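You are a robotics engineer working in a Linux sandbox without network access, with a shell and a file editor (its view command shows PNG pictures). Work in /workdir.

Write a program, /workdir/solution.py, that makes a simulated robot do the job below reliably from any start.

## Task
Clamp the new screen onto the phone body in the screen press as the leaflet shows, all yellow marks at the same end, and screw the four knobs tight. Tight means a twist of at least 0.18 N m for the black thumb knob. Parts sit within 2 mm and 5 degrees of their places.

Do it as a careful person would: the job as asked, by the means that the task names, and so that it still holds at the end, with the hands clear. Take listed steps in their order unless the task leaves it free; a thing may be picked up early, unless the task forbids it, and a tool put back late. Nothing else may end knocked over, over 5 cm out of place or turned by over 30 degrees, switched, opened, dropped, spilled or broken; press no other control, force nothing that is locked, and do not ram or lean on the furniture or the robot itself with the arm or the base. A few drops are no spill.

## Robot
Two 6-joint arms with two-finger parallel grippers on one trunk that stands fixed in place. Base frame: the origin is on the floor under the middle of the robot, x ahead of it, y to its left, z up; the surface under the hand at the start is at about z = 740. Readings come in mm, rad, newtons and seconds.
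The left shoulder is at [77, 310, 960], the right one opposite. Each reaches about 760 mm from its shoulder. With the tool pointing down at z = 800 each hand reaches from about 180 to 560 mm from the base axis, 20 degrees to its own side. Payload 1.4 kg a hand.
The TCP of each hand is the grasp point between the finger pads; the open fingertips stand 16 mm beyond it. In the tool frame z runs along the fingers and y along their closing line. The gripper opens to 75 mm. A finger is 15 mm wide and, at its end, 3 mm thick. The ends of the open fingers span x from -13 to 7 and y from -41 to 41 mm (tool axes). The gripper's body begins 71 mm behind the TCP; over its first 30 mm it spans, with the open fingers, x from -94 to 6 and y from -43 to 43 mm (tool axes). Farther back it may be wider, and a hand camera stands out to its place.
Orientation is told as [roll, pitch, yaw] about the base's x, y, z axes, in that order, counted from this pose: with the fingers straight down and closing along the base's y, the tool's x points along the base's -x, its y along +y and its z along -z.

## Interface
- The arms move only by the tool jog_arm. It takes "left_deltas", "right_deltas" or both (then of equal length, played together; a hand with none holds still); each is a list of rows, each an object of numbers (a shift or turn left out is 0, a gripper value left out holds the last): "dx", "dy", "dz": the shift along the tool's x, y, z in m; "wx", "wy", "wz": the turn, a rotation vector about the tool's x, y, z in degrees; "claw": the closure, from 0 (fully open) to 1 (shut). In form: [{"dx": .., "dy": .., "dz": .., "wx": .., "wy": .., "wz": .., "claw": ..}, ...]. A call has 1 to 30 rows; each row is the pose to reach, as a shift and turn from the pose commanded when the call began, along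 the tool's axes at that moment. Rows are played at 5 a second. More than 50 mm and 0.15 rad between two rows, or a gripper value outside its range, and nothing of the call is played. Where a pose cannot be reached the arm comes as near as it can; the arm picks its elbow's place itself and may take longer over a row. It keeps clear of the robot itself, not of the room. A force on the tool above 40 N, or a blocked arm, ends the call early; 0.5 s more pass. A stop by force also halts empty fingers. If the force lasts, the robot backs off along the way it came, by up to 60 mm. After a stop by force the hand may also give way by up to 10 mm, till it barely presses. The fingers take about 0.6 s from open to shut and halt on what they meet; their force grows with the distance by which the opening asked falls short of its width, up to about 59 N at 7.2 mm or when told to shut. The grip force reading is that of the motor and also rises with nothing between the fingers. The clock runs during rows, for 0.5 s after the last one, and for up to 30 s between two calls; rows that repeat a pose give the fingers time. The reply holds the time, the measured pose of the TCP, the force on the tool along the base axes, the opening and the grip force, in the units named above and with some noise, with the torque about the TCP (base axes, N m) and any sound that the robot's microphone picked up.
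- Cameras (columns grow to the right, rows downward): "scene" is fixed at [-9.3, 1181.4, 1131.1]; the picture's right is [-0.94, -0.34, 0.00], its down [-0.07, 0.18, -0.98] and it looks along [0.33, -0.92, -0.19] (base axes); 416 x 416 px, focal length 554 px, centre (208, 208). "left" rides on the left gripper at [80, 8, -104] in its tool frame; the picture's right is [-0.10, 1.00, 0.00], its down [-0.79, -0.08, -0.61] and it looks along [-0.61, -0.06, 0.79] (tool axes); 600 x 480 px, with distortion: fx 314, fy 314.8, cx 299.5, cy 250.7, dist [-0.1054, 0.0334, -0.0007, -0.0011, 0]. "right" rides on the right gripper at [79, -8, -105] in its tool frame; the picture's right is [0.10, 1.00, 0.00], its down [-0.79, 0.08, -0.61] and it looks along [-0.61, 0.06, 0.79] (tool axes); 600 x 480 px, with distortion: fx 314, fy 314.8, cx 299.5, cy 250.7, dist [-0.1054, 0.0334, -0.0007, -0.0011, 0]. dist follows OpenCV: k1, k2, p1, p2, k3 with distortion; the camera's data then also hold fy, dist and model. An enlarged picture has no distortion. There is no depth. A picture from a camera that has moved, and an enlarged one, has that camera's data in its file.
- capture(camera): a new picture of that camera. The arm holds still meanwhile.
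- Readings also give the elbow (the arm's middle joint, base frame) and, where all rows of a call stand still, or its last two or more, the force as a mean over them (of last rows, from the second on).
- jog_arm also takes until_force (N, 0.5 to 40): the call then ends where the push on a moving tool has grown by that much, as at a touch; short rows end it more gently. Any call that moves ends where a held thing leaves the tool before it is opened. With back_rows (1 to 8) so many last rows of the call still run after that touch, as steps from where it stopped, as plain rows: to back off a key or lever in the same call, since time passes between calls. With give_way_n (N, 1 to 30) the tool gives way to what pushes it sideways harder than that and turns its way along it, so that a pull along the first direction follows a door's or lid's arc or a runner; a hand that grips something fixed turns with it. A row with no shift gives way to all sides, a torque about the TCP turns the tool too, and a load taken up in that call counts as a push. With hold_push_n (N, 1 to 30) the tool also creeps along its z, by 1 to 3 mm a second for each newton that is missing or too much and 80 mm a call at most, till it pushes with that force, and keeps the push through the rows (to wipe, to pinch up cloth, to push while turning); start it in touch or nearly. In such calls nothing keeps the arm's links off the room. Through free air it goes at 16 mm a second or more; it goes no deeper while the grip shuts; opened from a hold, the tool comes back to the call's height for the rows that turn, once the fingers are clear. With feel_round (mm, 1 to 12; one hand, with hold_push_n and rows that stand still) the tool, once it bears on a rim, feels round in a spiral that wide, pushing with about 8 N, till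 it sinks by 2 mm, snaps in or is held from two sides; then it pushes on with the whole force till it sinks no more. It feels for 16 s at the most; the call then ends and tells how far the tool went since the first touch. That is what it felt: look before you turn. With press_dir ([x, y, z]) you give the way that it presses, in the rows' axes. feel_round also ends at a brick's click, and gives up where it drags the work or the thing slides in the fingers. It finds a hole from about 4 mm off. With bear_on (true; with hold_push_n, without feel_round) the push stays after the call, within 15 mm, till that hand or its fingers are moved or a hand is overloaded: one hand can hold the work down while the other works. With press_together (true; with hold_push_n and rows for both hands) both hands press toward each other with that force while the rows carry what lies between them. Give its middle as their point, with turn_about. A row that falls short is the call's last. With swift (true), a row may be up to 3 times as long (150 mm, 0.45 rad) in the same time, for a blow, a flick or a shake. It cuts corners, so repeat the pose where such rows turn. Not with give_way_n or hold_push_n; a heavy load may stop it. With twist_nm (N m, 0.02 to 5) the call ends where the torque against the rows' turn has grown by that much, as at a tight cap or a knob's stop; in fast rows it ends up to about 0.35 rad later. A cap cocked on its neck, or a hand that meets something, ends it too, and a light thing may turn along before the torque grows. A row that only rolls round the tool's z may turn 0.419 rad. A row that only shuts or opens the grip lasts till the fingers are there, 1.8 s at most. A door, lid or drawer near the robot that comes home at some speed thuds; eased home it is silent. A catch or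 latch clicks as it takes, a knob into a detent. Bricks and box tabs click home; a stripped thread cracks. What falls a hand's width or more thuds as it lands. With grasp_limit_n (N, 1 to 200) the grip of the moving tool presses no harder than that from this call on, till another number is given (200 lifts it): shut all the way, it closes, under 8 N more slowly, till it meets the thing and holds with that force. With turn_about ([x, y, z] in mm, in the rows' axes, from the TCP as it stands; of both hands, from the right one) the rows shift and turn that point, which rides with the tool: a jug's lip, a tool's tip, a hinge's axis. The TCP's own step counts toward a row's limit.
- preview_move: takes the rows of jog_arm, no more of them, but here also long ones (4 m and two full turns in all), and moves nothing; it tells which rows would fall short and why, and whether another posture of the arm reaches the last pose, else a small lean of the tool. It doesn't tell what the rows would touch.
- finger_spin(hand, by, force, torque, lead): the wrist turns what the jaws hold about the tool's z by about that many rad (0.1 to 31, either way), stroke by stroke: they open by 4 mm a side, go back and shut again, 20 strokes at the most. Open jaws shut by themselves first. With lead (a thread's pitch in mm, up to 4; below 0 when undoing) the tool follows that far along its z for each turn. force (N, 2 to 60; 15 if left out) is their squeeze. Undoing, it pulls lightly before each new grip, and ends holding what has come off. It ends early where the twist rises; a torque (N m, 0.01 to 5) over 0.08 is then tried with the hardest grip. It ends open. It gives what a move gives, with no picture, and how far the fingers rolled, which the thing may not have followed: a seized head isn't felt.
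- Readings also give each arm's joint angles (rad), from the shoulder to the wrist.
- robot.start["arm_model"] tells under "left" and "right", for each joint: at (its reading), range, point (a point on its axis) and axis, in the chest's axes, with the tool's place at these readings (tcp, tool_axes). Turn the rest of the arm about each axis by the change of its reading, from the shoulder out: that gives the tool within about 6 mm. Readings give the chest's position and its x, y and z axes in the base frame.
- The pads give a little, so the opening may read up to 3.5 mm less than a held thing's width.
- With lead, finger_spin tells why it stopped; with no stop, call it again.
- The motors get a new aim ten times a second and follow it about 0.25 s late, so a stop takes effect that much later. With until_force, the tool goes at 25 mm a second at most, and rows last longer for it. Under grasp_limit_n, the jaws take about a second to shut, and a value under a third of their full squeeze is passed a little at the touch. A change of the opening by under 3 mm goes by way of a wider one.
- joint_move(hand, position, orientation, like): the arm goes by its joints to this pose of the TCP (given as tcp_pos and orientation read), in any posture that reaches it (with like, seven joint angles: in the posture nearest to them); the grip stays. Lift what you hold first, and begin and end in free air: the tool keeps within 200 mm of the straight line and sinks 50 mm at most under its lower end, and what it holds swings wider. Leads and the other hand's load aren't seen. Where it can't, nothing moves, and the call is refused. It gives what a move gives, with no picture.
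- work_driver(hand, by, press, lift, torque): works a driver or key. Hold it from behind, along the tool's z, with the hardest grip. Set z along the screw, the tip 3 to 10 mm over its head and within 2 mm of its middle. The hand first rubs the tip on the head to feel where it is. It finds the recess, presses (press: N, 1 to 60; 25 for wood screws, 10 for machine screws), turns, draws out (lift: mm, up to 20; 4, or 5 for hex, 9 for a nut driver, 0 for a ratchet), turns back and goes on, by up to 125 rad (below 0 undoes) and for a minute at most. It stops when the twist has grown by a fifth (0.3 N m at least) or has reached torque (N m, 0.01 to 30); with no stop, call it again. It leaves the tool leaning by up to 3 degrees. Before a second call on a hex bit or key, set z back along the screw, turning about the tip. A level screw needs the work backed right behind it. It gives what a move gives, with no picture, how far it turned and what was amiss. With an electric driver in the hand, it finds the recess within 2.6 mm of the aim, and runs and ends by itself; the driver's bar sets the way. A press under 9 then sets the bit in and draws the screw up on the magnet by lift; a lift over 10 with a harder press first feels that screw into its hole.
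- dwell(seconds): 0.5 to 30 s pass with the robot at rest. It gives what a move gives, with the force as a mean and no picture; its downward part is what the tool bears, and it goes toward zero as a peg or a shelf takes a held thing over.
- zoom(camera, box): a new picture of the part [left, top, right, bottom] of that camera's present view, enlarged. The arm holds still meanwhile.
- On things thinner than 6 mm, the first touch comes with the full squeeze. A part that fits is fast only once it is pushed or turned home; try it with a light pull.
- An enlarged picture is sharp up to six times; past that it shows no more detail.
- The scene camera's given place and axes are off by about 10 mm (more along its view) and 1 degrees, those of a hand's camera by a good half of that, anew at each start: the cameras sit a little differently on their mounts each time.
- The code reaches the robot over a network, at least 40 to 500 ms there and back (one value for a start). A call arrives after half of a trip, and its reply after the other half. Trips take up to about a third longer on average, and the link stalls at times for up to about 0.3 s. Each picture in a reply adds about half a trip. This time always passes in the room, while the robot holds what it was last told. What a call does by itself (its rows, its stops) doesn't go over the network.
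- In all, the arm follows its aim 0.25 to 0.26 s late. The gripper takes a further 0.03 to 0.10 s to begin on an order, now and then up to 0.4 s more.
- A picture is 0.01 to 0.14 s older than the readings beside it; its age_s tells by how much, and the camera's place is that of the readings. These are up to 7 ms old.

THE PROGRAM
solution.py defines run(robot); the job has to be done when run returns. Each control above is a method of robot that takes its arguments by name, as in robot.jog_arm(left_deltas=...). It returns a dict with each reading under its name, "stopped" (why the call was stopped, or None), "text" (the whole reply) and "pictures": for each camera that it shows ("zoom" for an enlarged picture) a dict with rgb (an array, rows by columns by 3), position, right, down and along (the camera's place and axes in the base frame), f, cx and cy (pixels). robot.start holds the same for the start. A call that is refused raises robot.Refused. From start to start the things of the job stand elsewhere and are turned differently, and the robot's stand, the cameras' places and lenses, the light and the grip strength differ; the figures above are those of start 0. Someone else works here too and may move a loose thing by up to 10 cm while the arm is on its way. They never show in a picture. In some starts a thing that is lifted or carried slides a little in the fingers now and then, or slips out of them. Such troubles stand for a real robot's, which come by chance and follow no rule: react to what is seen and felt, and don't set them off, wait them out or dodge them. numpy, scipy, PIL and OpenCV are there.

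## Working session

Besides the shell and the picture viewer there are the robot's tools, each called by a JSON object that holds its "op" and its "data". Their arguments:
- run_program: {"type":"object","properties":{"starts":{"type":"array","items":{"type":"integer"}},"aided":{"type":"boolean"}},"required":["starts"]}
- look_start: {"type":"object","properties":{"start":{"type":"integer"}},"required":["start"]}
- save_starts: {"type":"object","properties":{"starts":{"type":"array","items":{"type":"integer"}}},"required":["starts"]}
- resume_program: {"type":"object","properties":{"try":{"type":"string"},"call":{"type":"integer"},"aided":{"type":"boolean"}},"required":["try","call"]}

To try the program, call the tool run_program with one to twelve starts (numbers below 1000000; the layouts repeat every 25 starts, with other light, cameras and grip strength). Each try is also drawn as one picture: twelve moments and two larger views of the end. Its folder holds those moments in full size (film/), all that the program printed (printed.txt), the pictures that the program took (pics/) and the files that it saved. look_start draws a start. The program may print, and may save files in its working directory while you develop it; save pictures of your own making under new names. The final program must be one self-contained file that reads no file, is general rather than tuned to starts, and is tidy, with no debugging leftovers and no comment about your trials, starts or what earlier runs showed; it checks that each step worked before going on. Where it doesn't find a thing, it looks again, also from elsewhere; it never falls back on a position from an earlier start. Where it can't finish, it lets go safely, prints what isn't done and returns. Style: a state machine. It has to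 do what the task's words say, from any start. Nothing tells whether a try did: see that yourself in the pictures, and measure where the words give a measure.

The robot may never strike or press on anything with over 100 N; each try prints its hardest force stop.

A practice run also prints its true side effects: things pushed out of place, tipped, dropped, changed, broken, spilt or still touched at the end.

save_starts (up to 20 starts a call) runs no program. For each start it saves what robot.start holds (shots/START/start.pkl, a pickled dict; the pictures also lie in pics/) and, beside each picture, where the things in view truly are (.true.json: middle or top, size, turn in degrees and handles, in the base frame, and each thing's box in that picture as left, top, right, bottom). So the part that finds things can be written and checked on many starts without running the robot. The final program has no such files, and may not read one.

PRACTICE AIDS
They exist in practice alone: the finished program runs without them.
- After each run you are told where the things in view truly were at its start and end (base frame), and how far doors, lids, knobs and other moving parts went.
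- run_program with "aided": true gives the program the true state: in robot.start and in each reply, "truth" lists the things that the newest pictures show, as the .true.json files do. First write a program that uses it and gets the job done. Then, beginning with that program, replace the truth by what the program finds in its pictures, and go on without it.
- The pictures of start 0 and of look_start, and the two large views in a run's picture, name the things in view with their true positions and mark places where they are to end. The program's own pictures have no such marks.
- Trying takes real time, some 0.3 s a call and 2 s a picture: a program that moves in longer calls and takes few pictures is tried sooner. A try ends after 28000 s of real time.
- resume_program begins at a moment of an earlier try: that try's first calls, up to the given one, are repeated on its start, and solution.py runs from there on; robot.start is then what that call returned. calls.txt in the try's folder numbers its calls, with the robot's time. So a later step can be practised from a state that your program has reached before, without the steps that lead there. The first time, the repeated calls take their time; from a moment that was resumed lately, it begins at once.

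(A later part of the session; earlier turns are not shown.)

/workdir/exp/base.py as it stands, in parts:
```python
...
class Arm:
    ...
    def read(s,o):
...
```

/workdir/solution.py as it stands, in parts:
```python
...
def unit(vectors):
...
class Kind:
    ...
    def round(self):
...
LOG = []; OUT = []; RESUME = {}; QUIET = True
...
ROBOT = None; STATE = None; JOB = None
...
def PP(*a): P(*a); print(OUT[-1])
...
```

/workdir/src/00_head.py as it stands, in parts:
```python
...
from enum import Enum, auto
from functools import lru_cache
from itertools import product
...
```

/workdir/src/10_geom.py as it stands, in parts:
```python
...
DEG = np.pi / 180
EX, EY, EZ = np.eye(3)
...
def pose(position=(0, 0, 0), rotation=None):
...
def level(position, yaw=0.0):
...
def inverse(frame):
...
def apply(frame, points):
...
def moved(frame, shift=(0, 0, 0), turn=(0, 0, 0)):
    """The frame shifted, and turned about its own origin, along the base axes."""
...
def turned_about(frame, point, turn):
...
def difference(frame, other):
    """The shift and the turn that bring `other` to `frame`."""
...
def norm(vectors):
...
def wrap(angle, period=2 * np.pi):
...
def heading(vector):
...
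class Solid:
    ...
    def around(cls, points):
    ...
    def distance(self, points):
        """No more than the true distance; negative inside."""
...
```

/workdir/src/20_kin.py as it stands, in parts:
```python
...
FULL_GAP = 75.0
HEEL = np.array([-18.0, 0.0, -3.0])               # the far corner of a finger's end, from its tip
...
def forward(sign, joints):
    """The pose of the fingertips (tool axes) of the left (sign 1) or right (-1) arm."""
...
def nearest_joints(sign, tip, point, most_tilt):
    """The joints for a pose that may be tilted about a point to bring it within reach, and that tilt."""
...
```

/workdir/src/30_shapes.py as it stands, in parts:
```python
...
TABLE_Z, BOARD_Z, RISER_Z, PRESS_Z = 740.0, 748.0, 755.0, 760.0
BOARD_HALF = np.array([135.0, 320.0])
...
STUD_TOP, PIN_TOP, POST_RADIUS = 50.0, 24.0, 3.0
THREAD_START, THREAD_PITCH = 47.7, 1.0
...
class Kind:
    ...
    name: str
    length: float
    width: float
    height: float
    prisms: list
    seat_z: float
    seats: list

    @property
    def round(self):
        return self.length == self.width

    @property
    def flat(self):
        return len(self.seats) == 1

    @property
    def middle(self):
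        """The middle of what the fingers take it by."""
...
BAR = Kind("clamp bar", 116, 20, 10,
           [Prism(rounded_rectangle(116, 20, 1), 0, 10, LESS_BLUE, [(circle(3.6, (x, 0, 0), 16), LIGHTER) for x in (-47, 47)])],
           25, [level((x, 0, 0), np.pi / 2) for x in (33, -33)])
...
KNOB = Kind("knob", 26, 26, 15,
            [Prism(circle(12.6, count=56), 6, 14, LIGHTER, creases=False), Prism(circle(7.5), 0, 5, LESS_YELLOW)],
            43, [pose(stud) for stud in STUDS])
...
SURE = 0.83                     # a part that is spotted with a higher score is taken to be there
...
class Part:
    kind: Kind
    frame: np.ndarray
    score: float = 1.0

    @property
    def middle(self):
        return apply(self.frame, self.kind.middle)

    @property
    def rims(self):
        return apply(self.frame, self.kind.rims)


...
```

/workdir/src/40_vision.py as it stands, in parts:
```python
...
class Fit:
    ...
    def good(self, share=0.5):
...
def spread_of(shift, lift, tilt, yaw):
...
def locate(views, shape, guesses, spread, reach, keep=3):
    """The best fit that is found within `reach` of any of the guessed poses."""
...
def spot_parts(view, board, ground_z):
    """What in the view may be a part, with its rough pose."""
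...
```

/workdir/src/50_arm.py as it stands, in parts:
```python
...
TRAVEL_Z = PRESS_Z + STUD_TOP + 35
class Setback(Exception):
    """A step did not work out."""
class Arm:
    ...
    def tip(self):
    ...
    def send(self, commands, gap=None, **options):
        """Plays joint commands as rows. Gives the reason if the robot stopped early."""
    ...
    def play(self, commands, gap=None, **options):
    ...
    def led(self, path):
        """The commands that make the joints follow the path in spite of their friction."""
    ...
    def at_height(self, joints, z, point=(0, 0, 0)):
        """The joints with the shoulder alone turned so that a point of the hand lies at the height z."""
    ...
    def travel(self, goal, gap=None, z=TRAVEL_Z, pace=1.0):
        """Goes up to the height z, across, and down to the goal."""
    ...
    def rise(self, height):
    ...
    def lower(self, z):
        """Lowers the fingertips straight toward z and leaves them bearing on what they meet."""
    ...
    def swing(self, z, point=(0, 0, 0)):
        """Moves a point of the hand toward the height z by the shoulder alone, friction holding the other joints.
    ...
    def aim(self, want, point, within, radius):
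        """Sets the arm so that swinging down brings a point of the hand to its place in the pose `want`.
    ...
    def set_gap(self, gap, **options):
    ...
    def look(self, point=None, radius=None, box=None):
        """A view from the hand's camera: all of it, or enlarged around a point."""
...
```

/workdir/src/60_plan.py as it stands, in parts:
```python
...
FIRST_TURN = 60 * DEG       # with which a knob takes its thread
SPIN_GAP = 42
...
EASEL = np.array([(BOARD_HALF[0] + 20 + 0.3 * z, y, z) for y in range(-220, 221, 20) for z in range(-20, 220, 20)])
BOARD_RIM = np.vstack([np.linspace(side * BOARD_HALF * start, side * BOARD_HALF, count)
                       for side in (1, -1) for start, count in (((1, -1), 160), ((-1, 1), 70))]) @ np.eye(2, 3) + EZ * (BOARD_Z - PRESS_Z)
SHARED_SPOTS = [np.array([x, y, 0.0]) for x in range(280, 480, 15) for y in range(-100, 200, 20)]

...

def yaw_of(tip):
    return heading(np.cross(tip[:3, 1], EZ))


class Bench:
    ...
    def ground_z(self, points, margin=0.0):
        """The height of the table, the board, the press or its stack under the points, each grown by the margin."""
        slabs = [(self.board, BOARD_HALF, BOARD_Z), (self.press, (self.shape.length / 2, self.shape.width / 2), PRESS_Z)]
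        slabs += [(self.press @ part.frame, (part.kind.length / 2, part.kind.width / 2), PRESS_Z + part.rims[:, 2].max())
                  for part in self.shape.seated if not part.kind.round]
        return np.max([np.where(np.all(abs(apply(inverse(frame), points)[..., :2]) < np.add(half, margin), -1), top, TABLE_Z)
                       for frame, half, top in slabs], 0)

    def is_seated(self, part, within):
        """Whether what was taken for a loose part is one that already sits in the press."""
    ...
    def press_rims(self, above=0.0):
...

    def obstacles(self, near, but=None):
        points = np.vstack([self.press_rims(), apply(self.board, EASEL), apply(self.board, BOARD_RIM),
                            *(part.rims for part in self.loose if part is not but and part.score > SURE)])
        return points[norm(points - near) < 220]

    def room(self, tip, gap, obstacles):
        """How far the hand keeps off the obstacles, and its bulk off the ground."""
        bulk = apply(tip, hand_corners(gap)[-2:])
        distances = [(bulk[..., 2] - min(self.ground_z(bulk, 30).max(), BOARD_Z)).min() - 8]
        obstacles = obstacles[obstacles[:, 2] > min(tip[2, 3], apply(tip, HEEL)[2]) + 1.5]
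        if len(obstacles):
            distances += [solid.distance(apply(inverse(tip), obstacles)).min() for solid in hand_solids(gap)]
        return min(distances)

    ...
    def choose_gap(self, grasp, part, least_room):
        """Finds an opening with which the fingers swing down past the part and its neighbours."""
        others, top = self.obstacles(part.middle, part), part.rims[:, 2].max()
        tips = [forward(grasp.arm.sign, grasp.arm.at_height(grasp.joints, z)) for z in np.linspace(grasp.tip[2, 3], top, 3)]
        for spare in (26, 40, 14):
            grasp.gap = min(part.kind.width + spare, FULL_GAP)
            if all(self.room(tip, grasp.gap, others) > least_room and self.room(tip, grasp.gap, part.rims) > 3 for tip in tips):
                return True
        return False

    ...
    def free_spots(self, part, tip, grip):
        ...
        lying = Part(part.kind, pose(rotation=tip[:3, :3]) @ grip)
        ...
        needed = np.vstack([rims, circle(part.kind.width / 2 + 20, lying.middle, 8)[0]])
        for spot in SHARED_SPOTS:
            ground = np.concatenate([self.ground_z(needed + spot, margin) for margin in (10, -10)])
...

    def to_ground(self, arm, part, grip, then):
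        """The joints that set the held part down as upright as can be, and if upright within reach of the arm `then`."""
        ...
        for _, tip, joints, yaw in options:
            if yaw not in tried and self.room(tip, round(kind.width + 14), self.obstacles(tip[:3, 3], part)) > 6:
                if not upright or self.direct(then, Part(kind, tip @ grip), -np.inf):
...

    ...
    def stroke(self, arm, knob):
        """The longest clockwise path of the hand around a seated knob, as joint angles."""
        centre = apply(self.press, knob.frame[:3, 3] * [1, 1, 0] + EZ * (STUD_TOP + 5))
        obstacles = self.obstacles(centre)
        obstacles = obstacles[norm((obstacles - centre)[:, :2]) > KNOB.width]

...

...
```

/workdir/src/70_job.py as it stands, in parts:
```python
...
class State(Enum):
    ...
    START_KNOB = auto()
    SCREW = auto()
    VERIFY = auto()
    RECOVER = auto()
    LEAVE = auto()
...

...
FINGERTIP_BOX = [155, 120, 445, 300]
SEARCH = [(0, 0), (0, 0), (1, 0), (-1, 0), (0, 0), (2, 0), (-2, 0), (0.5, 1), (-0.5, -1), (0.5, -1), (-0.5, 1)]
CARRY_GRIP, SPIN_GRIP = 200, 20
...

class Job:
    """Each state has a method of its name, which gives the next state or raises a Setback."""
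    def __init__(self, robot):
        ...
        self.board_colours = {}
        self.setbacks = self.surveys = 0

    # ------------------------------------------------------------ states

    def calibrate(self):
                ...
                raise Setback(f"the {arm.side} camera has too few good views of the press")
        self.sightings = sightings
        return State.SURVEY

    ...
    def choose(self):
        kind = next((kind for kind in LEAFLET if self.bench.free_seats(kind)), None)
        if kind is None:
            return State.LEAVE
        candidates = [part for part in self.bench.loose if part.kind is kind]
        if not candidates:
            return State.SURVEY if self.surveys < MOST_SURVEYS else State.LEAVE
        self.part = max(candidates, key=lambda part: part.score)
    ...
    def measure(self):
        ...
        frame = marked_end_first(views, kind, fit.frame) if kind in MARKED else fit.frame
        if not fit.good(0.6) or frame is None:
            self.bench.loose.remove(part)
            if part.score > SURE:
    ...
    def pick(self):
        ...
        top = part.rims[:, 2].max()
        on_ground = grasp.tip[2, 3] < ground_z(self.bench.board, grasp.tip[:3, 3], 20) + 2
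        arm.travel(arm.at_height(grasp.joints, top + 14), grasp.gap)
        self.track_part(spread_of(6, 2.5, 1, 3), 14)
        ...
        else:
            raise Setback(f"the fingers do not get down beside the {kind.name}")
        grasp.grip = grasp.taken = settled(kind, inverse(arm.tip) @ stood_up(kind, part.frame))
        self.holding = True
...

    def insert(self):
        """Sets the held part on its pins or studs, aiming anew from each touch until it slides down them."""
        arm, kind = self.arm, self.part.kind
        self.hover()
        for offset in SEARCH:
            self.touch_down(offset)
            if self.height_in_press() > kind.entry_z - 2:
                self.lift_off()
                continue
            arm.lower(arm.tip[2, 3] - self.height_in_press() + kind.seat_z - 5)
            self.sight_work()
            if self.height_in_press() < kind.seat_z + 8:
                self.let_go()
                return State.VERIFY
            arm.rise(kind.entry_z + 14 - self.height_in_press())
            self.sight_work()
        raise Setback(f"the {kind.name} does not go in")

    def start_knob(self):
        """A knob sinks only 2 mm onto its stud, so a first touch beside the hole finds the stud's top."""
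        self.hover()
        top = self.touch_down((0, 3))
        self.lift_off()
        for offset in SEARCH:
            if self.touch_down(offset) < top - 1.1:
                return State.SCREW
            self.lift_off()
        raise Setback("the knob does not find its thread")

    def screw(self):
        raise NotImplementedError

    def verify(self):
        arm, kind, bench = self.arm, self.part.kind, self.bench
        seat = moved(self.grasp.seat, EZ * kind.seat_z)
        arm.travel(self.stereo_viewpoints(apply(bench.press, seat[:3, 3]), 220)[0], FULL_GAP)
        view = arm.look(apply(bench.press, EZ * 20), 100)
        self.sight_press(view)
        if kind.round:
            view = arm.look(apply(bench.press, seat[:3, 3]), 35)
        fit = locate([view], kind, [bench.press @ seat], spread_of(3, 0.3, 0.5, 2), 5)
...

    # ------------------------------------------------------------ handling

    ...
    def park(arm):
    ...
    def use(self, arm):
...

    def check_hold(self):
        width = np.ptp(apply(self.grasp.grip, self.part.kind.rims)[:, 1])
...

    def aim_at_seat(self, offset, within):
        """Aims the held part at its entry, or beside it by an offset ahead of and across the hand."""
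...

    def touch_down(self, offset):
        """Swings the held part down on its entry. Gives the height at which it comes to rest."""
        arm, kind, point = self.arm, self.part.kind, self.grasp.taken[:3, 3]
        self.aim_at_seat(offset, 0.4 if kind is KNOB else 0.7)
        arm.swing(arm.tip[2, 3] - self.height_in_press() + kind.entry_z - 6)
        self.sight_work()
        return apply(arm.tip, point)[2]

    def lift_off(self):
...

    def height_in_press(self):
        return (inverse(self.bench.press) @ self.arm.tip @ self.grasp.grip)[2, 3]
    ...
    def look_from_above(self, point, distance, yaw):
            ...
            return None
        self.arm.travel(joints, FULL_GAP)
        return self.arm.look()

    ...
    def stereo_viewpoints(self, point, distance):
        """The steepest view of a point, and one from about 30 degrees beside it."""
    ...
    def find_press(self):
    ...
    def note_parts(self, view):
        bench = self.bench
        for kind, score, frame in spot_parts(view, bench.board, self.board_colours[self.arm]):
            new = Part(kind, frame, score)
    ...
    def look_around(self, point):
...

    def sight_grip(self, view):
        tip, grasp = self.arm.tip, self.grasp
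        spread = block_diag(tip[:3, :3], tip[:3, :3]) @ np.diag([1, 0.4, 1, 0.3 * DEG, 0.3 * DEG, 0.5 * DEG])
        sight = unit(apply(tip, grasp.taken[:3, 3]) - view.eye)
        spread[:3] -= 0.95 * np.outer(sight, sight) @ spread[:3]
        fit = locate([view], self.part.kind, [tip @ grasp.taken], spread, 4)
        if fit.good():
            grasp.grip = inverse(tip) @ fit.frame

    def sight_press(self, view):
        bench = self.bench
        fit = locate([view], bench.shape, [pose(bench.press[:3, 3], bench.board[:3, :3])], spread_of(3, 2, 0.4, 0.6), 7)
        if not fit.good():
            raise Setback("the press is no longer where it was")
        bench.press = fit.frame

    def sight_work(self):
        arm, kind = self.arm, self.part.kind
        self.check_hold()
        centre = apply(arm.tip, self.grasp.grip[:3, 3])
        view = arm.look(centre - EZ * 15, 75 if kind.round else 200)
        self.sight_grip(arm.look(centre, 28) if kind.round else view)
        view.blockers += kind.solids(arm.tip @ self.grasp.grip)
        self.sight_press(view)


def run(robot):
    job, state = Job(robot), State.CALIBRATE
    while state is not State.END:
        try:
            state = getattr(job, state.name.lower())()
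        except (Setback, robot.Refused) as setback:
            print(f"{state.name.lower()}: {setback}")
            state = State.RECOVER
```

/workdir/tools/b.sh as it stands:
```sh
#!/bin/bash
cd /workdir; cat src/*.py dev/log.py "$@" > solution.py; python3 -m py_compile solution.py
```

```bash
cd /workdir && python3 - <<'E'
def sub(f,a,b,c=1):
    s=open(f).read(); assert a in s,(f,a); open(f,'w').write(s.replace(a,b,c))
def between(f,a,b,new):
    s=open(f).read(); i=s.index(a); j=s.index(b,i); open(f,'w').write(s[:i]+new+s[j:])
p='src/60_plan.py'
sub(p,"PRESS_Z + part.rims[:, 2].max())","PRESS_Z + part.kind.seat_z + part.kind.height)")
sub(p,"""        slabs += [(self.press @ part.frame, (part.kind.length / 2, part.kind.width / 2), PRESS_Z + part.kind.seat_z + part.kind.height)
                  for part in self.shape.seated if not part.kind.round]""","""        slabs += [(self.press @ part.frame, (part.kind.length / 2, part.kind.width / 2),
                   PRESS_Z + part.kind.seat_z + part.kind.height) for part in self.shape.seated if not part.kind.round]""")
sub(p,"SHARED_SPOTS = [np.array([x, y, 0.0]) for x in range(280, 480, 15) for y in range(-100, 200, 20)]","SHARED_SPOTS = np.array(list(product(range(280, 480, 15), range(-100, 200, 20), [0.0])))")
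between(p,"        for spot in SHARED_SPOTS:","    def to_ground","""        ground = np.hstack([self.ground_z(needed[::2] + SHARED_SPOTS[:, None], margin) for margin in (10, -10)])
        short_of_risers = apply(inverse(self.board), rims + SHARED_SPOTS[:, None])[..., 0].max(1) < -15
        others = self.obstacles(part)
        for index in np.nonzero((np.ptp(ground, axis=1) == 0) & (ground[:, 0] < PRESS_Z) & short_of_risers)[0]:
            spot = SHARED_SPOTS[index] + EZ * (ground[index, 0] - min(rims[:, 2].min(), tip[2, :3] @ HEEL, 0))
            level_with = around(others, spot, part.kind.length / 2 + 70) * [1, 1, 0] - SHARED_SPOTS[index] + EZ * lying.middle[2]
            space = solid.distance(level_with).min(initial=45)
            if space > 12:
                yield norm(spot[:2] - [360, 20]) / 150 + (45 - space) / 10, pose(spot, tip[:3, :3])

""")
between(p,"    def obstacles(","    def room(","""    def obstacles(self, but=None):
        return np.vstack([self.press_rims(), apply(self.board, EASEL), apply(self.board, BOARD_RIM),
                          *(part.rims for part in self.loose if part is not but and part.score > SURE)])

""")
sub(p,"def yaw_of(tip):","def around(points, centre, radius=220):\n    return points[norm((points - centre)[:, :2]) < radius]\n\n\ndef yaw_of(tip):")
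sub(p,"self.obstacles(part.middle, part), part.rims","around(self.obstacles(part), part.middle), part.rims")
sub(p,"self.obstacles(tip[:3, 3], part))","self.obstacles(part))")
sub(p,"obstacles = self.obstacles(centre)\n","obstacles = around(self.obstacles(), centre)\n")
s='src/30_shapes.py'
sub(s,"""    @property
    def rims(self):
        return np.vstack([prism""","""    @cached_property
    def rims(self):
        return np.vstack([prism""")
sub('src/00_head.py',"import lru_cache","import cached_property, lru_cache")
sub(s,"""    frame: np.ndarray
    score: float = 1.0
""","""    frame: np.ndarray
    score: float = 1.0
    tight: bool = False
""")

j='src/70_job.py'
sub(j,"    SCREW = auto()\n    VERIFY = auto()\n","    RUN_DOWN = auto()\n    VERIFY = auto()\n    TIGHTEN = auto()\n    INSPECT = auto()\n")
between(j,"SEARCH = ","class Job:","""SEARCH = [(0, 0), (-1.5, 0), (1.5, 0), (0, 0), (-3, 0), (3, 0), (-1, 1.3), (-1, -1.3), (1, 1.3), (1, -1.3)]
CARRY_GRIP, SPIN_GRIP = 200, 20
RUN_DOWN_Z = KNOB.seat_z        # a knob that goes lower on its own tips its bar
TIGHT_TWIST = 0.3
MOST_SETBACKS, MOST_SURVEYS, MOST_ROUNDS = 40, 6, 14


""")
sub(j,"        self.setbacks = self.surveys = 0\n","        self.calibrated = self.press_lost = False\n        self.setbacks = self.surveys = self.rounds = 0\n")
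sub(j,"        self.sightings = sightings\n","        self.calibrated = True\n")
sub(j,"""        if kind is None:
            return State.LEAVE
        candidates = [part for part in self.bench.loose if part.kind is kind]
""","""        if kind is None:
            return State.TIGHTEN
        least = SURE if self.surveys < 2 else 0.7 if self.surveys < 3 else 0
        candidates = [part for part in self.bench.loose if part.kind is kind and part.score > least]
""")
sub(j,"""        if not fit.good(0.6) or frame is None:
""","""        if not fit.good(0.6) or frame is None or self.bench.is_seated(Part(kind, frame), 3):
""")
sub(j,"""        on_ground = grasp.tip[2, 3] < ground_z(self.bench.board, grasp.tip[:3, 3], 20) + 2
""","""        on_ground = grasp.on_ground
""")
sub(j,"""        else:
            raise Setback(f"the fingers do not get down beside the {kind.name}")""","""        else:
            self.bench.failed_tips.append(grasp.tip)
            raise Setback(f"the fingers do not get down beside the {kind.name}")""")
between(j,"    def insert(self):","    # ------------------------------------------------------------ handling",'''    def insert(self):
        """Sets the held part on its pins or studs, aiming anew from each touch until it slides down them."""
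        arm, kind = self.arm, self.part.kind
        self.hover()
        for offset in SEARCH:
            self.touch_down(offset)
            if self.height_in_press() > kind.entry_z - 2:
                arm.swing(arm.tip[2, 3] + 9)
                continue
            for beyond in (5, 10):
                if self.height_in_press() > kind.seat_z + 3:
                    arm.lower(arm.tip[2, 3] - self.height_in_press() + kind.seat_z - beyond)
                    self.sight_work()
            if self.height_in_press() < kind.seat_z + 7:
                self.let_go()
                return State.VERIFY
            arm.rise(kind.entry_z + 14 - self.height_in_press())
            self.sight_work()
        raise Setback(f"the {kind.name} does not go in")

    def start_knob(self):
        """Sets the knob on its stud and turns it under a light push, until a light pull no longer lifts it."""
        arm = self.arm
        for offset in SEARCH:
            self.hover()
            self.touch_down(offset)
            stud = apply(self.bench.press, self.grasp.seat[:3, 3])
            tips = [moved(turned_about(arm.tip, stud, -EZ * turn), -6 * EZ) for turn in np.linspace(0, FIRST_TURN, 13)[1:]]
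            commands = arm.led([self.reach(tip) for tip in tips])
            arm.play(commands + commands[-1:])
            if self.is_stuck():
                return self.leave_on_thread()
        raise Setback("the knob does not find its thread")

    def run_down(self):
        """Turns the newest knob down until it is about to bear on its collar."""
        knob = self.bench.shape.seated[-1]
        path = self.go_to_knob(knob)
        for _ in range(40):
            left = (knob.frame[2, 3] - RUN_DOWN_Z) / THREAD_PITCH * 2 * np.pi
            if left < 20 * DEG:
                return State.VERIFY
            self.turn_knob(knob, path[:int(left / (8 * DEG)) + 2])
        raise Setback("the knob does not run down")

    def verify(self):
        """Sees whether the part that was just let go sits in its place."""
        part, kind, bench = self.part, self.part.kind, self.bench
        if kind is KNOB:
            self.sight_seated(bench.shape.seated[-1], self.overlook_press())
            return State.CHOOSE
        placed = Part(kind, moved(self.grasp.seat, EZ * kind.seat_z))
        if not any(self.sight_seated(placed, self.overlook_press(side)) for side in (0, 1)):
            raise Setback(f"the {kind.name} does not sit in its place")
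        bench.loose.remove(part)
        bench.shape.seated.append(placed)
        return State.CHOOSE

    def tighten(self):
        """One stroke for each knob in turn, so that the bars stay level, until none of them turns any more."""
        knobs = [part for part in self.bench.shape.seated if part.kind is KNOB]
        self.rounds += 1
        for knob in knobs:
            turned, stopped = self.turn_knob(knob, self.go_to_knob(knob)[:12], TIGHT_TWIST)
            knob.tight = stopped and turned < 20 * DEG
        return State.INSPECT if all(knob.tight for knob in knobs) or self.rounds >= MOST_ROUNDS else State.TIGHTEN

    def inspect(self):
        view = self.overlook_press()
        for part in self.bench.shape.seated:
            if part.kind in (BAR, KNOB):
                self.sight_seated(part, view)
        return State.LEAVE

    def recover(self):
        """Gets the hand clear, and finds again what may have moved."""
        arm, bench = self.arm, self.bench
        if self.setbacks > MOST_SETBACKS:
            return State.LEAVE
        if not self.calibrated:
            return State.CALIBRATE
        if self.holding and self.has_hold() and self.is_stuck():
            if self.part.kind is KNOB and self.grasp.seat is not None and self.height_in_press() > KNOB.seat_z:
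                return self.leave_on_thread()
            self.let_go()
        elif self.holding and not self.has_hold():
            self.let_go()
        arm.rise(max(TRAVEL_Z - arm.tip[2, 3], 10))
        if self.press_lost:
            frame = self.find_press()[1].frame
            bench.press, self.press_lost = level(np.r_[frame[:2, 3], PRESS_Z], heading(frame[:3, 0])), False
        if self.holding:
            return State.SET_DOWN
        if self.part in bench.loose:
            self.look_around(self.part.middle)
        newest = bench.shape.seated[-1:]
        return State.RUN_DOWN if newest and newest[0].frame[2, 3] > RUN_DOWN_Z + 0.3 else State.CHOOSE

    def leave(self):
        for arm in self.arms:
            self.park(arm)
        return State.END

''')
between(j,"    def check_hold(self):","    def aim_at_seat(",'''    def has_hold(self):
        return -5 < self.arm.gap - np.ptp(apply(self.grasp.grip, self.part.kind.rims)[:, 1]) < 2.5

    def check_hold(self):
        if not self.has_hold():
            raise Setback(f"the {self.part.kind.name} is not in the fingers")

    def is_stuck(self):
        """Pulls lightly on the held part."""
        arm, z = self.arm, self.arm.tip[2, 3]
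        arm.swing(z + 16)
        if arm.tip[2, 3] > z + 9:
            return False
        arm.swing(z)
        return True

    def let_go(self):
        arm, part = self.arm, self.part
        part.frame = arm.tip @ self.grasp.grip
        arm.set_gap(max(arm.gap, part.kind.width - 2) + (10 if part.kind.flat else 16))
        self.holding = False
        arm.rise(45)

    def leave_on_thread(self):
        self.bench.loose.remove(self.part)
        z = THREAD_START - THREAD_PITCH * FIRST_TURN / (2 * np.pi)
        self.bench.shape.seated.append(Part(KNOB, moved(self.grasp.seat, EZ * z)))
        self.let_go()
        return State.RUN_DOWN

    def reach(self, tip):
        joints, _ = nearest_joints(self.arm.sign, tip, tip[:3, 3], 3 * DEG)
        if joints is None:
            raise Setback("the place is out of reach")
        return joints

    def go_to_knob(self, knob):
        """Brings the open fingers over a seated knob. Gives the path of a stroke."""
        arm = self.use(self.left)
        path = self.bench.stroke(arm, knob)
        if len(path) > 3:
            arm.travel(arm.at_height(path[0], PRESS_Z + STUD_TOP + 25), SPIN_GAP, z=TRAVEL_Z - 10)
            self.sight_press(arm.look())
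            path = self.bench.stroke(arm, knob)
        if len(path) <= 3:
            raise Setback("there is no room to turn a knob")
        return path

    def turn_knob(self, knob, path, twist=None):
        """One stroke along the path. Gives how far it turned and whether the twist, if one is given, ended it."""
        arm, start = self.arm, forward(self.arm.sign, path[0])
        if norm(arm.tip[:3, 3] - start[:3, 3]) > 4:
            arm.aim(start, np.zeros(3), 2, 0)
            arm.swing(start[2, 3])
        arm.play([arm.command], 0, grasp_limit_n=SPIN_GRIP)
        if not -5 < arm.gap - KNOB.width < 2.5:
            raise Setback("the knob is not between the fingers")
        yaw = yaw_of(arm.tip)
        if twist is None:
            commands = arm.led(path[1:])
            stopped = arm.send(commands + commands[-1:])
        else:
            stopped = arm.send(arm.led(np.vstack([np.linspace(*pair, 4)[1:] for pair in zip(path, path[1:])])), twist_nm=twist)
        turned = wrap(yaw - yaw_of(arm.tip))
        knob.frame = moved(knob.frame, -EZ * THREAD_PITCH * turned / (2 * np.pi))
        if twist is None:
            commands = arm.led(path[-2::-1])
            arm.play([arm.command, *commands, commands[-1], path[0] - arm.offsets], SPIN_GAP)
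        else:
            arm.set_gap(SPIN_GAP)
        return turned, bool(stopped)

    def hover(self):
        arm, goal = self.arm, self.grasp.goal
        z = forward(arm.sign, goal)[2, 3] + 18
        arm.travel(arm.at_height(goal, z), z=z if norm(arm.tip[:3, 3] - forward(arm.sign, goal)[:3, 3]) < 30 else TRAVEL_Z, pace=0.6)
        self.sight_work()
        self.aim_at_seat((0, 0), 2.5)
        self.sight_work()

''')
between(j,"    def touch_down(","    def height_in_press(",'''    def touch_down(self, offset):
        """Swings the held part down on its entry, or beside it by an offset."""
        arm, kind = self.arm, self.part.kind
        self.aim_at_seat(offset, 0.5 if kind is KNOB else 0.7)
        arm.swing(arm.tip[2, 3] - self.height_in_press() + kind.entry_z - 6)
        self.sight_work()

''')
sub(j,"        self.arm.travel(joints, FULL_GAP)\n        return self.arm.look()","        self.arm.travel(joints, None if self.holding else FULL_GAP)\n        return self.arm.look()")
between(j,"        for kind, score, frame in spot_parts(","            twins = ",'''        for new in spot_parts(view, self.board_colours[self.arm], bench.ground_z):
            kind = new.kind
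            if bench.is_seated(new, 15) or apply(inverse(bench.board), new.middle)[0] > BOARD_HALF[0] + 20:
                continue
''')
between(j,"    def sight_press(","    def sight_work(",'''    def sight_press(self, view):
        bench = self.bench
        guess = level(bench.press[:3, 3], heading(bench.press[:3, 0]))
        fit = locate([view], bench.shape, [moved(guess, EZ * z) for z in (0, -2.5, 2.5)], spread_of(3, 2, 0.4, 1), 7)
        if not fit.good():
            self.press_lost = True
            raise Setback("the press is no longer where it was")
        bench.press = fit.frame

    def overlook_press(self, side=0):
        arm, middle = self.use(self.left), apply(self.bench.press, EZ * 25)
        arm.travel(self.stereo_viewpoints(middle, 230)[side], FULL_GAP)
        view = arm.look(middle, 100)
        self.sight_press(view)
        return view

    def sight_seated(self, part, view):
        """Whether the part sits in the press as it is thought to. A bar's pose is brought up to date."""
        bench, kind = self.bench, part.kind
        expected = bench.press @ part.frame
        if kind.round:
            view = self.arm.look(apply(expected, kind.middle), 35)
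        spread = spread_of(0.1, 3, 0.3, 1) if kind is KNOB else spread_of(3, 0.05, 0.3, 2)
        fit = locate([view], kind, [expected], spread, 5)
        sits = fit.good() and norm(difference(fit.frame, expected)[:3]) < 2.5
        if sits and kind is BAR:
            part.frame = inverse(bench.press) @ fit.frame
        return sits

''')
between(j,"def run(robot):","\n\n\n" ,'''def run(robot):
    job, state = Job(robot), State.CALIBRATE
    while state is not State.END:
        try:
            state = getattr(job, state.name.lower())()
        except (Setback, robot.Refused) as setback:
            print(f"{state.name.lower()}: {setback}")
            state = job.after_setback(state)''')
sub(j,"    # ------------------------------------------------------------ states\n","""    def after_setback(self, state):
        self.setbacks += 1
        return State.END if state is State.LEAVE else State.RECOVER

    # ------------------------------------------------------------ states
""")
E
tail -15 src/70_job.py; python3 /tmp/p1.py 0 | cut -c1-400
```

```text
        centre = apply(arm.tip, self.grasp.grip[:3, 3])
        view = arm.look(centre - EZ * 15, 75 if kind.round else 200)
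        self.sight_grip(arm.look(centre, 28) if kind.round else view)
        view.blockers += kind.solids(arm.tip @ self.grasp.grip)
        self.sight_press(view)


def run(robot):
    job, state = Job(robot), State.CALIBRATE
    while state is not State.END:
        try:
            state = getattr(job, state.name.lower())()
        except (Setback, robot.Refused) as setback:
            print(f"{state.name.lower()}: {setback}")
            state = State.RECOVER
0 8s red l(y0 l24 c0.1) | pho l(y0 l21 c0.1) | scr l(y0 l33 c3.0) | pre r(y0 l30 c0.2)>474,-61 l(y-100 l21 c1.4) | cla l(y-90 l18 c1.3) | cla l(y-54 l36 c0.8) | col l(y-45 l21 c-0.5) | col l(y-30 l30 c1.7) | col l(y-60 l36 c0.9) | col r(y74 l18 c0.4)>340,20 l(y-45 l18 c0.6) | kno l(y0 l24 c-0.3) s120/l36/j1.07/1.05 | kno l(y-60 l33 c-0.3) s72/l36/j1.10/1.05 | kno l(y-45 l27 c2.7) s136/l30/j1.08/1.Traceback (most recent call last):
  File "<stdin>", line 304, in <module>
  File "<stdin>", line 4, in between
ValueError: substring not found
```

```bash
cd /workdir && cat > tools/ed.py <<'E'
def sub(f,a,b,c=1):
    s=open(f).read(); assert a in s,(f,a); open(f,'w').write(s.replace(a,b,c))
def between(f,a,b,new):
    s=open(f).read(); i=s.index(a); j=s.index(b,i) if b else len(s); open(f,'w').write(s[:i]+new+s[j:])
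H,G,K,S,V,A,P,J=('/workdir/src/%s.py'%n for n in '00_head 10_geom 20_kin 30_shapes 40_vision 50_arm 60_plan 70_job'.split())
E
python3 - <<'E'
exec(open('tools/ed.py').read())
sub(J,"            state = State.RECOVER\n","            state = job.after_setback(state)\n")
sub(J,"    # ------------------------------------------------------------ states\n","""    def after_setback(self, state):
        self.setbacks += 1
        return State.END if state is State.LEAVE else State.RECOVER

    # ------------------------------------------------------------ states
""")
between(J,"    def sight_grip(","    def sight_press(",'''    def sight_grip(self, view):
        """Finds how the part lies in the fingers. Its distance from the camera is kept unless it has slid."""
        tip, grasp, kind = self.arm.tip, self.grasp, self.part.kind
        axes = block_diag(tip[:3, :3], tip[:3, :3])
        spread = axes @ np.diag([1, 0.4, 1, 0.3 * DEG, 0.3 * DEG, 0.5 * DEG])
        sight = unit(apply(tip, grasp.taken[:3, 3]) - view.eye)
        spread[:3] -= 0.95 * np.outer(sight, sight) @ spread[:3]
        fit = locate([view], kind, [tip @ grasp.taken], spread, 4)
        if not fit.good(0.75):
            guesses = [turned_about(tip @ grasp.taken, tip[:3, 3], tip[:3, 1] * turn * DEG) for turn in range(-24, 25, 4)]
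            slid = locate([view], kind, guesses, axes @ np.diag([4, 0.4, 4, 0.5 * DEG, 5 * DEG, 0.5 * DEG]), 14)
            if slid.good(max(fit.share + 0.15, 0.6)):
                fit, grasp.taken = slid, inverse(tip) @ slid.frame
        if fit.good():
            grasp.grip = inverse(tip) @ fit.frame

''')
E
cat > exp/f1.py <<'E'
def truth(word=None, near=None):
    T = ROBOT.last.get('truth') or []
    T = [t for t in T if word in t['name']]
    if near is not None: T = sorted(T, key=lambda t: norm(np.subtract(t['centre'], near)))[:1]
    return T
WORD = {'red pad': 'silicone', 'phone body': 'phone', 'screen': 'black screen', 'press plate': 'padded', 'clamp bar': 'bar', 'collar': 'collar', 'knob': 'knob'}
def trel(kind, near, seat):
    b, t = truth('base'), truth(WORD[kind.name], near)
    if not b or not t: return None
    B = level((*b[0]['centre'][:2], 760), (b[0]['yaw'] + 90) * DEG)
    return (apply(inverse(B), t[0]['centre']) - seat[:3, 3] * [1, 1, 0] - EZ * kind.height / 2).round(1).tolist(), t[0]['yaw'], t[0].get('tilt'), 'base', b[0]['centre'][:2], b[0]['yaw']
_sw = Job.sight_work
def _sw2(s):
    _sw(s); f = inverse(s.bench.press) @ s.arm.tip @ s.grasp.grip
    P('   REL', _sys._getframe(1).f_code.co_name, f[:3, 3] - s.grasp.seat[:3, 3], 'axis', f[:2, 2] / DEG, 'grip', s.grasp.grip[:3, 3], 'true', trel(s.part.kind, s.arm.tip[:3, 3], s.grasp.seat))
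Job.sight_work = _sw2
_st = Job.is_stuck
def _st2(s):
    t = trel(s.part.kind, s.arm.tip[:3, 3], s.grasp.seat) if s.grasp.seat is not None else None
    r = _st(s); P('   STUCK', r, t); return r
Job.is_stuck = _st2
_tk = Job.turn_knob
def _tk2(s, knob, path, twist=None):
    arm = s.arm; st = forward(1, path[0]); e = apply(inverse(level(st[:3, 3], yaw_of(st))), arm.tip[:3, 3]); n = len(LOG)
    r = _tk(s, knob, path, twist)
    S = [x for x in LOG[n:] if x['kind'] == 'sent' and x['tag'] == 'turn_knob']
    C = [x for x in LOG[n:] if x['kind'] == 'call' and x['n'] == S[0]['n'] + 1][0]['o']
    P('   TURN', 'e0', e, 'e1', apply(inverse(level(st[:3, 3], yaw_of(st))), S[0]['tip'][:3, 3]), 'gap', S[0]['gap'], C['left_finger_gap'], 'deg %.0f' % (r[0] / DEG), r[1], 'Tz', C['left_torque'][2], 'z %.2f' % knob.frame[2, 3], trel(KNOB, arm.tip[:3, 3], knob.frame))
    return r
Job.turn_knob = _tk2
E
cat > exp/f2.py <<'E'
def hook(job, state):
    global SPIN_GRIP
    if state is State.LEAVE and job.rounds:
        PP('TIGHT', job.rounds, [(p.tight, round(p.frame[2, 3], 2)) for p in job.bench.shape.seated[-4:]], [t['centre'] for w in ('knob', 'bar') for t in truth(w)])
        knob = job.bench.shape.seated[-1]; arm = job.left
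        for SPIN_GRIP in (20, 35, 200):
            path = job.go_to_knob(knob); start = forward(1, path[0]); arm.aim(start, np.zeros(3), 2, 0); arm.swing(start[2, 3]); arm.play([arm.command], 0, grasp_limit_n=SPIN_GRIP)
            y = yaw_of(arm.tip)
            for c in arm.led(np.vstack([np.linspace(*pair, 5)[1:] for pair in zip(path[:4], path[1:])])):
                st = arm.send([c, c]); P('   STEP', SPIN_GRIP, 'yaw %.1f' % (wrap(y - yaw_of(arm.tip)) / DEG), 'Tz', arm.torque[2], 'gap', arm.gap, trel(KNOB, arm.tip[:3, 3], knob.frame))
                if st: break
            arm.set_gap(SPIN_GAP)
    return state
E
tools/b.sh exp/f1.py exp/f2.py; sed -n 20,330p src/70_job.py | grep -n "" | sed -n 105,150p; python3 -m pyflakes solution.py 2>/dev/null | head
```

```text
105:    def pick(self):
106:        part, kind, grasp = self.part, self.part.kind, self.grasp
107:        arm = self.use(grasp.arm)
108:        top = part.rims[:, 2].max()
109:        on_ground = grasp.on_ground
110:        arm.travel(arm.at_height(grasp.joints, top + 14), grasp.gap)
111:        self.track_part(spread_of(6, 2.5, 1, 3), 14)
112:        for _ in range(3):
113:            arm.aim(grasp.tip, np.zeros(3), 1.0 if kind.round else 2.0, 25)
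114:            arm.swing(grasp.tip[2, 3] - (7 if on_ground else 1))
115:            landed = arm.tip[2, 3] - grasp.tip[2, 3]
116:            if on_ground and abs(landed) < 4:
117:                part.frame, grasp.tip = moved(part.frame, EZ * landed), moved(grasp.tip, EZ * landed)
118:            self.track_part(spread_of(3, 0.5 if on_ground else 1.5, 1, 2), 6)
119:            miss = apply(inverse(level(arm.tip[:3, 3], yaw_of(arm.tip))), grasp.tip[:3, 3])
120:            if abs(miss[0]) < (1.5 if kind.round else 5) and abs(miss[1]) < 5 and miss[2] > -3:
121:                break
122:            arm.swing(top + 8)
123:        else:
124:            self.bench.failed_tips.append(grasp.tip)
125:            raise Setback(f"the fingers do not get down beside the {kind.name}")
126:        grasp.grip = grasp.taken = settled(kind, inverse(arm.tip) @ stood_up(kind, part.frame))
127:        self.holding = True
128:        arm.set_gap(0, grasp_limit_n=CARRY_GRIP)
129:        self.check_hold()
130:        arm.rise(40)
131:        self.check_hold()
132:        self.sight_grip(arm.look(apply(arm.tip @ grasp.grip, kind.middle), kind.length / 2 + 20))
133:        if grasp.seat is None:
134:            return State.SET_DOWN
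135:        return State.START_KNOB if kind is KNOB else State.INSERT
136:
137:    def set_down(self):
138:        arm, part, grip = self.arm, self.part, self.grasp.grip
139:        joints = self.bench.to_ground(arm, part, grip, self.left)
140:        if joints is None:
141:            raise Setback(f"there is no free place for the {part.kind.name}")
142:        z = forward(arm.sign, joints)[2, 3]
143:        arm.travel(arm.at_height(joints, z + 14), pace=0.6)
144:        self.check_hold()
145:        arm.aim(forward(arm.sign, joints), np.zeros(3), 5, 25)
146:        arm.swing(z - 7)
147:        part.frame = arm.tip @ grip
148:        self.let_go()
149:        return State.MEASURE
150:
```

{"op": "run_program", "data": {"starts": [0,1,2,3,5,7,9,10,11,14,17,20], "aided": true}}

```text
start 0: the program ran to its end; ended at 3931 s after 1611 calls; force stops 1, the hardest at 40 N; side effects: none; picture: runs/018_start0/film.png
truly, at the start (base frame, mm): red silicone pad middle [600.0, 230.0, 757.0], turned -90.0 degrees; purple phone body middle [600.0, 328.0, 758.0], turned -90.0 degrees; new black screen middle [600.0, -30.0, 756.0], turned -90.0 degrees; padded press plate middle [600.0, -128.0, 760.0], turned -90.0 degrees; blue clamp bar middle [493.0, 280.0, 753.0], turned -90.0 degrees; blue clamp bar middle [296.0, 83.0, 745.0], turned -54.0 degrees; white nylon collar middle [301.0, -11.0, 744.0], turned -95.0 degrees; white nylon collar middle [407.0, 119.0, 752.0], turned -56.0 degrees; white nylon collar middle [348.0, -232.0, 744.0], turned -14.0 degrees; white nylon collar middle [528.0, -207.0, 752.0], turned 16.0 degrees; black thumb knob middle [413.0, -25.0, 755.0], turned -57.0 degrees; black thumb knob middle [344.0, -107.0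, 747.0], turned 2.0 degrees; black thumb knob middle [404.0, -147.0, 755.0], turned -119.0 degrees; black thumb knob middle [417.0, -302.0, 747.0], turned -112.0 degrees; screen press base middle [538.0, 100.0, 779.0], turned -90.0 degrees; beige work board middle [538.0, 100.0, 747.0], turned -90.0 degrees
truly, at the end (base frame, mm): red silicone pad middle [538.0, 101.0, 762.0], turned -91.0 degrees; purple phone body middle [538.0, 100.0, 768.0], turned -91.0 degrees; new black screen middle [538.0, 100.0, 772.0], turned -91.0 degrees; padded press plate middle [538.0, 100.0, 779.0], turned 89.0 degrees; blue clamp bar middle [570.0, 100.0, 788.0], turned -91.0 degrees; blue clamp bar middle [505.0, 100.0, 788.0], turned -91.0 degrees; white nylon collar middle [506.0, 148.0, 797.0], turned -90.0 degrees; white nylon collar middle [570.0, 147.0, 797.0], turned -43.0 degrees; white nylon collar middle [504.0, 53.0, 797.0], turned 15.0 degrees; white nylon collar middle [569.0, 54.0, 797.0], turned -72.0 degrees; black thumb knob middle [504.0, 54.0, 809.0], turned 145.0 degrees; black thumb knob middle [571.0, 147.0, 809.0], turned -55.0 degrees; black thumb knob middle [505.0, 148.0, 809.0], turned 154.0 degrees; black thumb knob middle [570.0, 53.0, 809.0], turned 143.0 degrees; screen press base middle [537.0, 100.0, 779.0], turned -91.0 degrees; beige work board middle [538.0, 100.0, 747.0], turned -90.0 degrees
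[127 265] SETBACK INSERT the left arm stopped: stopped in row 2 (left hand): the force on the tool passed its limit at 40 N (the readings are from after the stop); the commanded pose is now the measured one
[430 870] SETBACK PICK the fingers do not get down beside the collar
[524 1040] SETBACK PICK the fingers do not get down beside the collar
[548 1093] SETBACK PICK the fingers do not get down beside the collar
[755 1586] SETBACK PICK the fingers do not get down beside the knob
[777 1641] SETBACK PICK the fingers do not get down beside the knob
[1542 3830] TIGHT 14 [(False, np.float64(39.65)), (np.False_, np.float64(39.8)), (np.False_, np.float64(39.88)), (np.False_, np.float64(40.16))] [[504.0, 54.0, 809.0], [571.0, 147.0, 809.0], [505.0, 148.0, 809.0], [570.0, 53.0, 809.0], [570.0, 101.0, 788.0], [505.0, 100.0, 788.0]]
calls 1611 sim 3931 wall 6176 cpu 208

start 1: the program ran to its end; ended at 694 s after 334 calls; force stops 0; side effects: none; picture: runs/018_start1/film.png
truly, at the start (base frame, mm): red silicone pad middle [600.0, 230.0, 757.0], turned -90.0 degrees; purple phone body middle [600.0, 328.0, 758.0], turned -90.0 degrees; new black screen middle [600.0, -30.0, 756.0], turned -90.0 degrees; padded press plate middle [600.0, -128.0, 760.0], turned -90.0 degrees; blue clamp bar middle [253.0, 208.0, 745.0], turned -142.0 degrees; blue clamp bar middle [435.0, 340.0, 753.0], turned 95.0 degrees; white nylon collar middle [502.0, 226.0, 752.0], turned -162.0 degrees; white nylon collar middle [499.0, -122.0, 752.0], turned -143.0 degrees; white nylon collar middle [654.0, -243.0, 744.0], turned -30.0 degrees; white nylon collar middle [543.0, -193.0, 752.0], turned 169.0 degrees; black thumb knob middle [373.0, 67.0, 747.0], turned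 101.0 degrees; black thumb knob middle [360.0, 18.0, 747.0], turned -62.0 degrees; black thumb knob middle [332.0, -72.0, 747.0], turned 150.0 degrees; black thumb knob middle [355.0, -169.0, 747.0], turned 66.0 degrees; screen press base middle [538.0, 100.0, 779.0], turned -90.0 degrees; beige work board middle [538.0, 100.0, 747.0], turned -90.0 degrees
truly, at the end (base frame, mm): red silicone pad middle [538.0, 100.0, 762.0], turned -90.0 degrees; purple phone body middle [538.0, 100.0, 768.0], turned -90.0 degrees; new black screen middle [538.0, 100.0, 773.0], turned -90.0 degrees; padded press plate middle [287.0, 123.0, 745.0], turned -48.0 degrees; blue clamp bar middle [253.0, 208.0, 745.0], turned -142.0 degrees; blue clamp bar middle [435.0, 340.0, 753.0], turned 95.0 degrees; white nylon collar middle [502.0, 226.0, 752.0], turned -162.0 degrees; white nylon collar middle [499.0, -122.0, 752.0], turned -143.0 degrees; white nylon collar middle [654.0, -243.0, 744.0], turned -30.0 degrees; white nylon collar middle [543.0, -193.0, 752.0], turned 169.0 degrees; black thumb knob middle [373.0, 67.0, 747.0], turned 101.0 degrees; black thumb knob middle [360.0, 18.0, 747.0], turned -62.0 degrees; black thumb knob middle [332.0, -72.0, 747.0], turned 150.0 degrees; black thumb knob middle [355.0, -169.0, 747.0], turned 66.0 degrees; screen press base middle [538.0, 100.0, 779.0], turned -90.0 degrees
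 reach
[180 356] SETBACK SET_DOWN the right arm stopped: out of reach
[184 364] SETBACK SET_DOWN the right arm stopped: out of reach
[188 373] SETBACK SET_DOWN the right arm stopped: out of reach
[192 382] SETBACK SET_DOWN the right arm stopped: out of reach
[196 391] SETBACK SET_DOWN the right arm stopped: out of reach
[200 400] SETBACK SET_DOWN the right arm stopped: out of reach
[204 409] SETBACK SET_DOWN the right arm stopped: out of reach
[208 417] SETBACK SET_DOWN the right arm stopped: out of reach
[212 426] SETBACK SET_DOWN the right arm stopped: out of reach
[216 435] SETBACK SET_DOWN the right arm stopped: out of reach
[220 444] SETBACK SET_DOWN the right arm stopped: out of reach
[224 452] SETBACK SET_DOWN the right arm stopped: out of reach
[228 461] SETBACK SET_DOWN the right arm stopped: out of reach
[232 470] SETBACK SET_DOWN the right arm stopped: out of reach
[236 479] SETBACK SET_DOWN the right arm stopped: out of reach
[240 488] SETBACK SET_DOWN the right arm stopped: out of reach
[244 496] SETBACK SET_DOWN the right arm stopped: out of reach
[248 505] SETBACK SET_DOWN the right arm stopped: out of reach
[252 514] SETBACK SET_DOWN the right arm stopped: out of reach
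[256 523] SETBACK SET_DOWN the right arm stopped: out of reach
[260 531] SETBACK SET_DOWN the right arm stopped: out of reach
[264 540] SETBACK SET_DOWN the right arm stopped: out of reach
[268 549] SETBACK SET_DOWN the right arm stopped: out of reach
[272 558] SETBACK SET_DOWN the right arm stopped: out of reach
[276 566] SETBACK SET_DOWN the right arm stopped: out of reach
[280 575] SETBACK SET_DOWN the right arm stopped: out of reach
[284 584] SETBACK SET_DOWN the right arm stopped: out of reach
[288 592] SETBACK SET_DOWN the right arm stopped: out of reach
[292 601] SETBACK SET_DOWN the right arm stopped: out of reach
[296 610] SETBACK SET_DOWN the right arm stopped: out of reach
[300 618] SETBACK SET_DOWN the right arm stopped: out of reach
[304 627] SETBACK SET_DOWN the right arm stopped: out of reach
[308 636] SETBACK SET_DOWN the right arm stopped: out of reach
[312 644] SETBACK SET_DOWN the right arm stopped: out of reach
[316 653] SETBACK SET_DOWN the right arm stopped: out of reach
[320 662] SETBACK SET_DOWN the right arm stopped: out of reach
[324 670] SETBACK SET_DOWN the right arm stopped: out of reach
[328 679] SETBACK SET_DOWN the right arm stopped: out of reach
[332 687] SETBACK SET_DOWN the right arm stopped: out of reach
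calls 334 sim 694 wall 1024 cpu 132

start 2: the program ran to its end; ended at 1183 s after 629 calls; force stops 0; side effects: none; picture: runs/018_start2/film.png
truly, at the start (base frame, mm): red silicone pad middle [600.0, 230.0, 757.0], turned -90.0 degrees; purple phone body middle [600.0, 328.0, 758.0], turned -90.0 degrees; new black screen middle [600.0, -30.0, 756.0], turned -90.0 degrees; padded press plate middle [600.0, -128.0, 760.0], turned -90.0 degrees; blue clamp bar middle [340.0, -49.0, 745.0], turned 52.0 degrees; blue clamp bar middle [457.0, 247.0, 753.0], turned -76.0 degrees; white nylon collar middle [341.0, -239.0, 744.0], turned -95.0 degrees; white nylon collar middle [346.0, 95.0, 744.0], turned 124.0 degrees; white nylon collar middle [657.0, 28.0, 752.0], turned 30.0 degrees; white nylon collar middle [462.0, -240.0, 744.0], turned 74.0 degrees; black thumb knob middle [440.0, -12.0, 755.0], turned -90.0 degrees; black thumb knob middle [460.0, -61.0, 755.0], turned 176.0 degrees; black thumb knob middle [389.0, -127.0, 752.0], turned 109.0 degrees; black thumb knob middle [337.0, -169.0, 747.0], turned -115.0 degrees; screen press base middle [538.0, 100.0, 779.0], turned -90.0 degrees
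truly, at the end (base frame, mm): red silicone pad middle [539.0, 100.0, 762.0], turned -90.0 degrees; purple phone body middle [539.0, 100.0, 768.0], turned -90.0 degrees; new black screen middle [539.0, 100.0, 773.0], turned -90.0 degrees; padded press plate middle [539.0, 100.0, 779.0], turned 90.0 degrees; blue clamp bar middle [506.0, 100.0, 789.0], turned 90.0 degrees; blue clamp bar middle [572.0, 101.0, 789.0], turned -90.0 degrees; white nylon collar middle [571.0, 54.0, 798.0], turned -54.0 degrees; white nylon collar middle [505.0, 53.0, 798.0], turned 127.0 degrees; white nylon collar middle [657.0, 28.0, 752.0], turned 30.0 degrees; white nylon collar middle [572.0, 147.0, 798.0], turned -169.0 degrees; black thumb knob middle [440.0, -12.0, 755.0], turned -90.0 degrees; black thumb knob middle [460.0, -61.0, 755.0], turned 176.0 degrees; black thumb knob middle [389.0, -127.0, 752.0], turned 109.0 degrees; black thumb knob middle [337.0, -169.0, 747.0], turned -115.0 degrees; screen press base middle [538.0, 100.0, 779.0], turned -90.0 degrees; beige work board middle [538.0, 100.0, 747.0], turned -90.0 degrees
[313 604] SETBACK PICK the fingers do not get down beside the collar
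[335 652] SETBACK PICK the fingers do not get down beside the collar
[449 828] SETBACK MEASURE a collar cannot be reached
[488 918] SETBACK MEASURE a collar cannot be reached
[501 945] SETBACK MEASURE a collar cannot be reached
[510 961] SETBACK MEASURE a collar cannot be reached
[561 1062] SETBACK MEASURE a collar cannot be reached
[594 1118] SETBACK MEASURE there is no place to look from
[595 1120] SETBACK MEASURE there is no place to look from
[596 1122] SETBACK MEASURE there is no place to look from
[597 1124] SETBACK MEASURE there is no place to look from
[598 1126] SETBACK MEASURE there is no place to look from
[599 1128] SETBACK MEASURE there is no place to look from
[600 1129] SETBACK MEASURE there is no place to look from
[601 1131] SETBACK MEASURE there is no place to look from
[602 1133] SETBACK MEASURE there is no place to look from
[603 1135] SETBACK MEASURE there is no place to look from
[604 1136] SETBACK MEASURE there is no place to look from
[605 1138] SETBACK MEASURE there is no place to look from
[606 1140] SETBACK MEASURE there is no place to look from
[607 1142] SETBACK MEASURE there is no place to look from
[608 1144] SETBACK MEASURE there is no place to look from
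[609 1146] SETBACK MEASURE there is no place to look from
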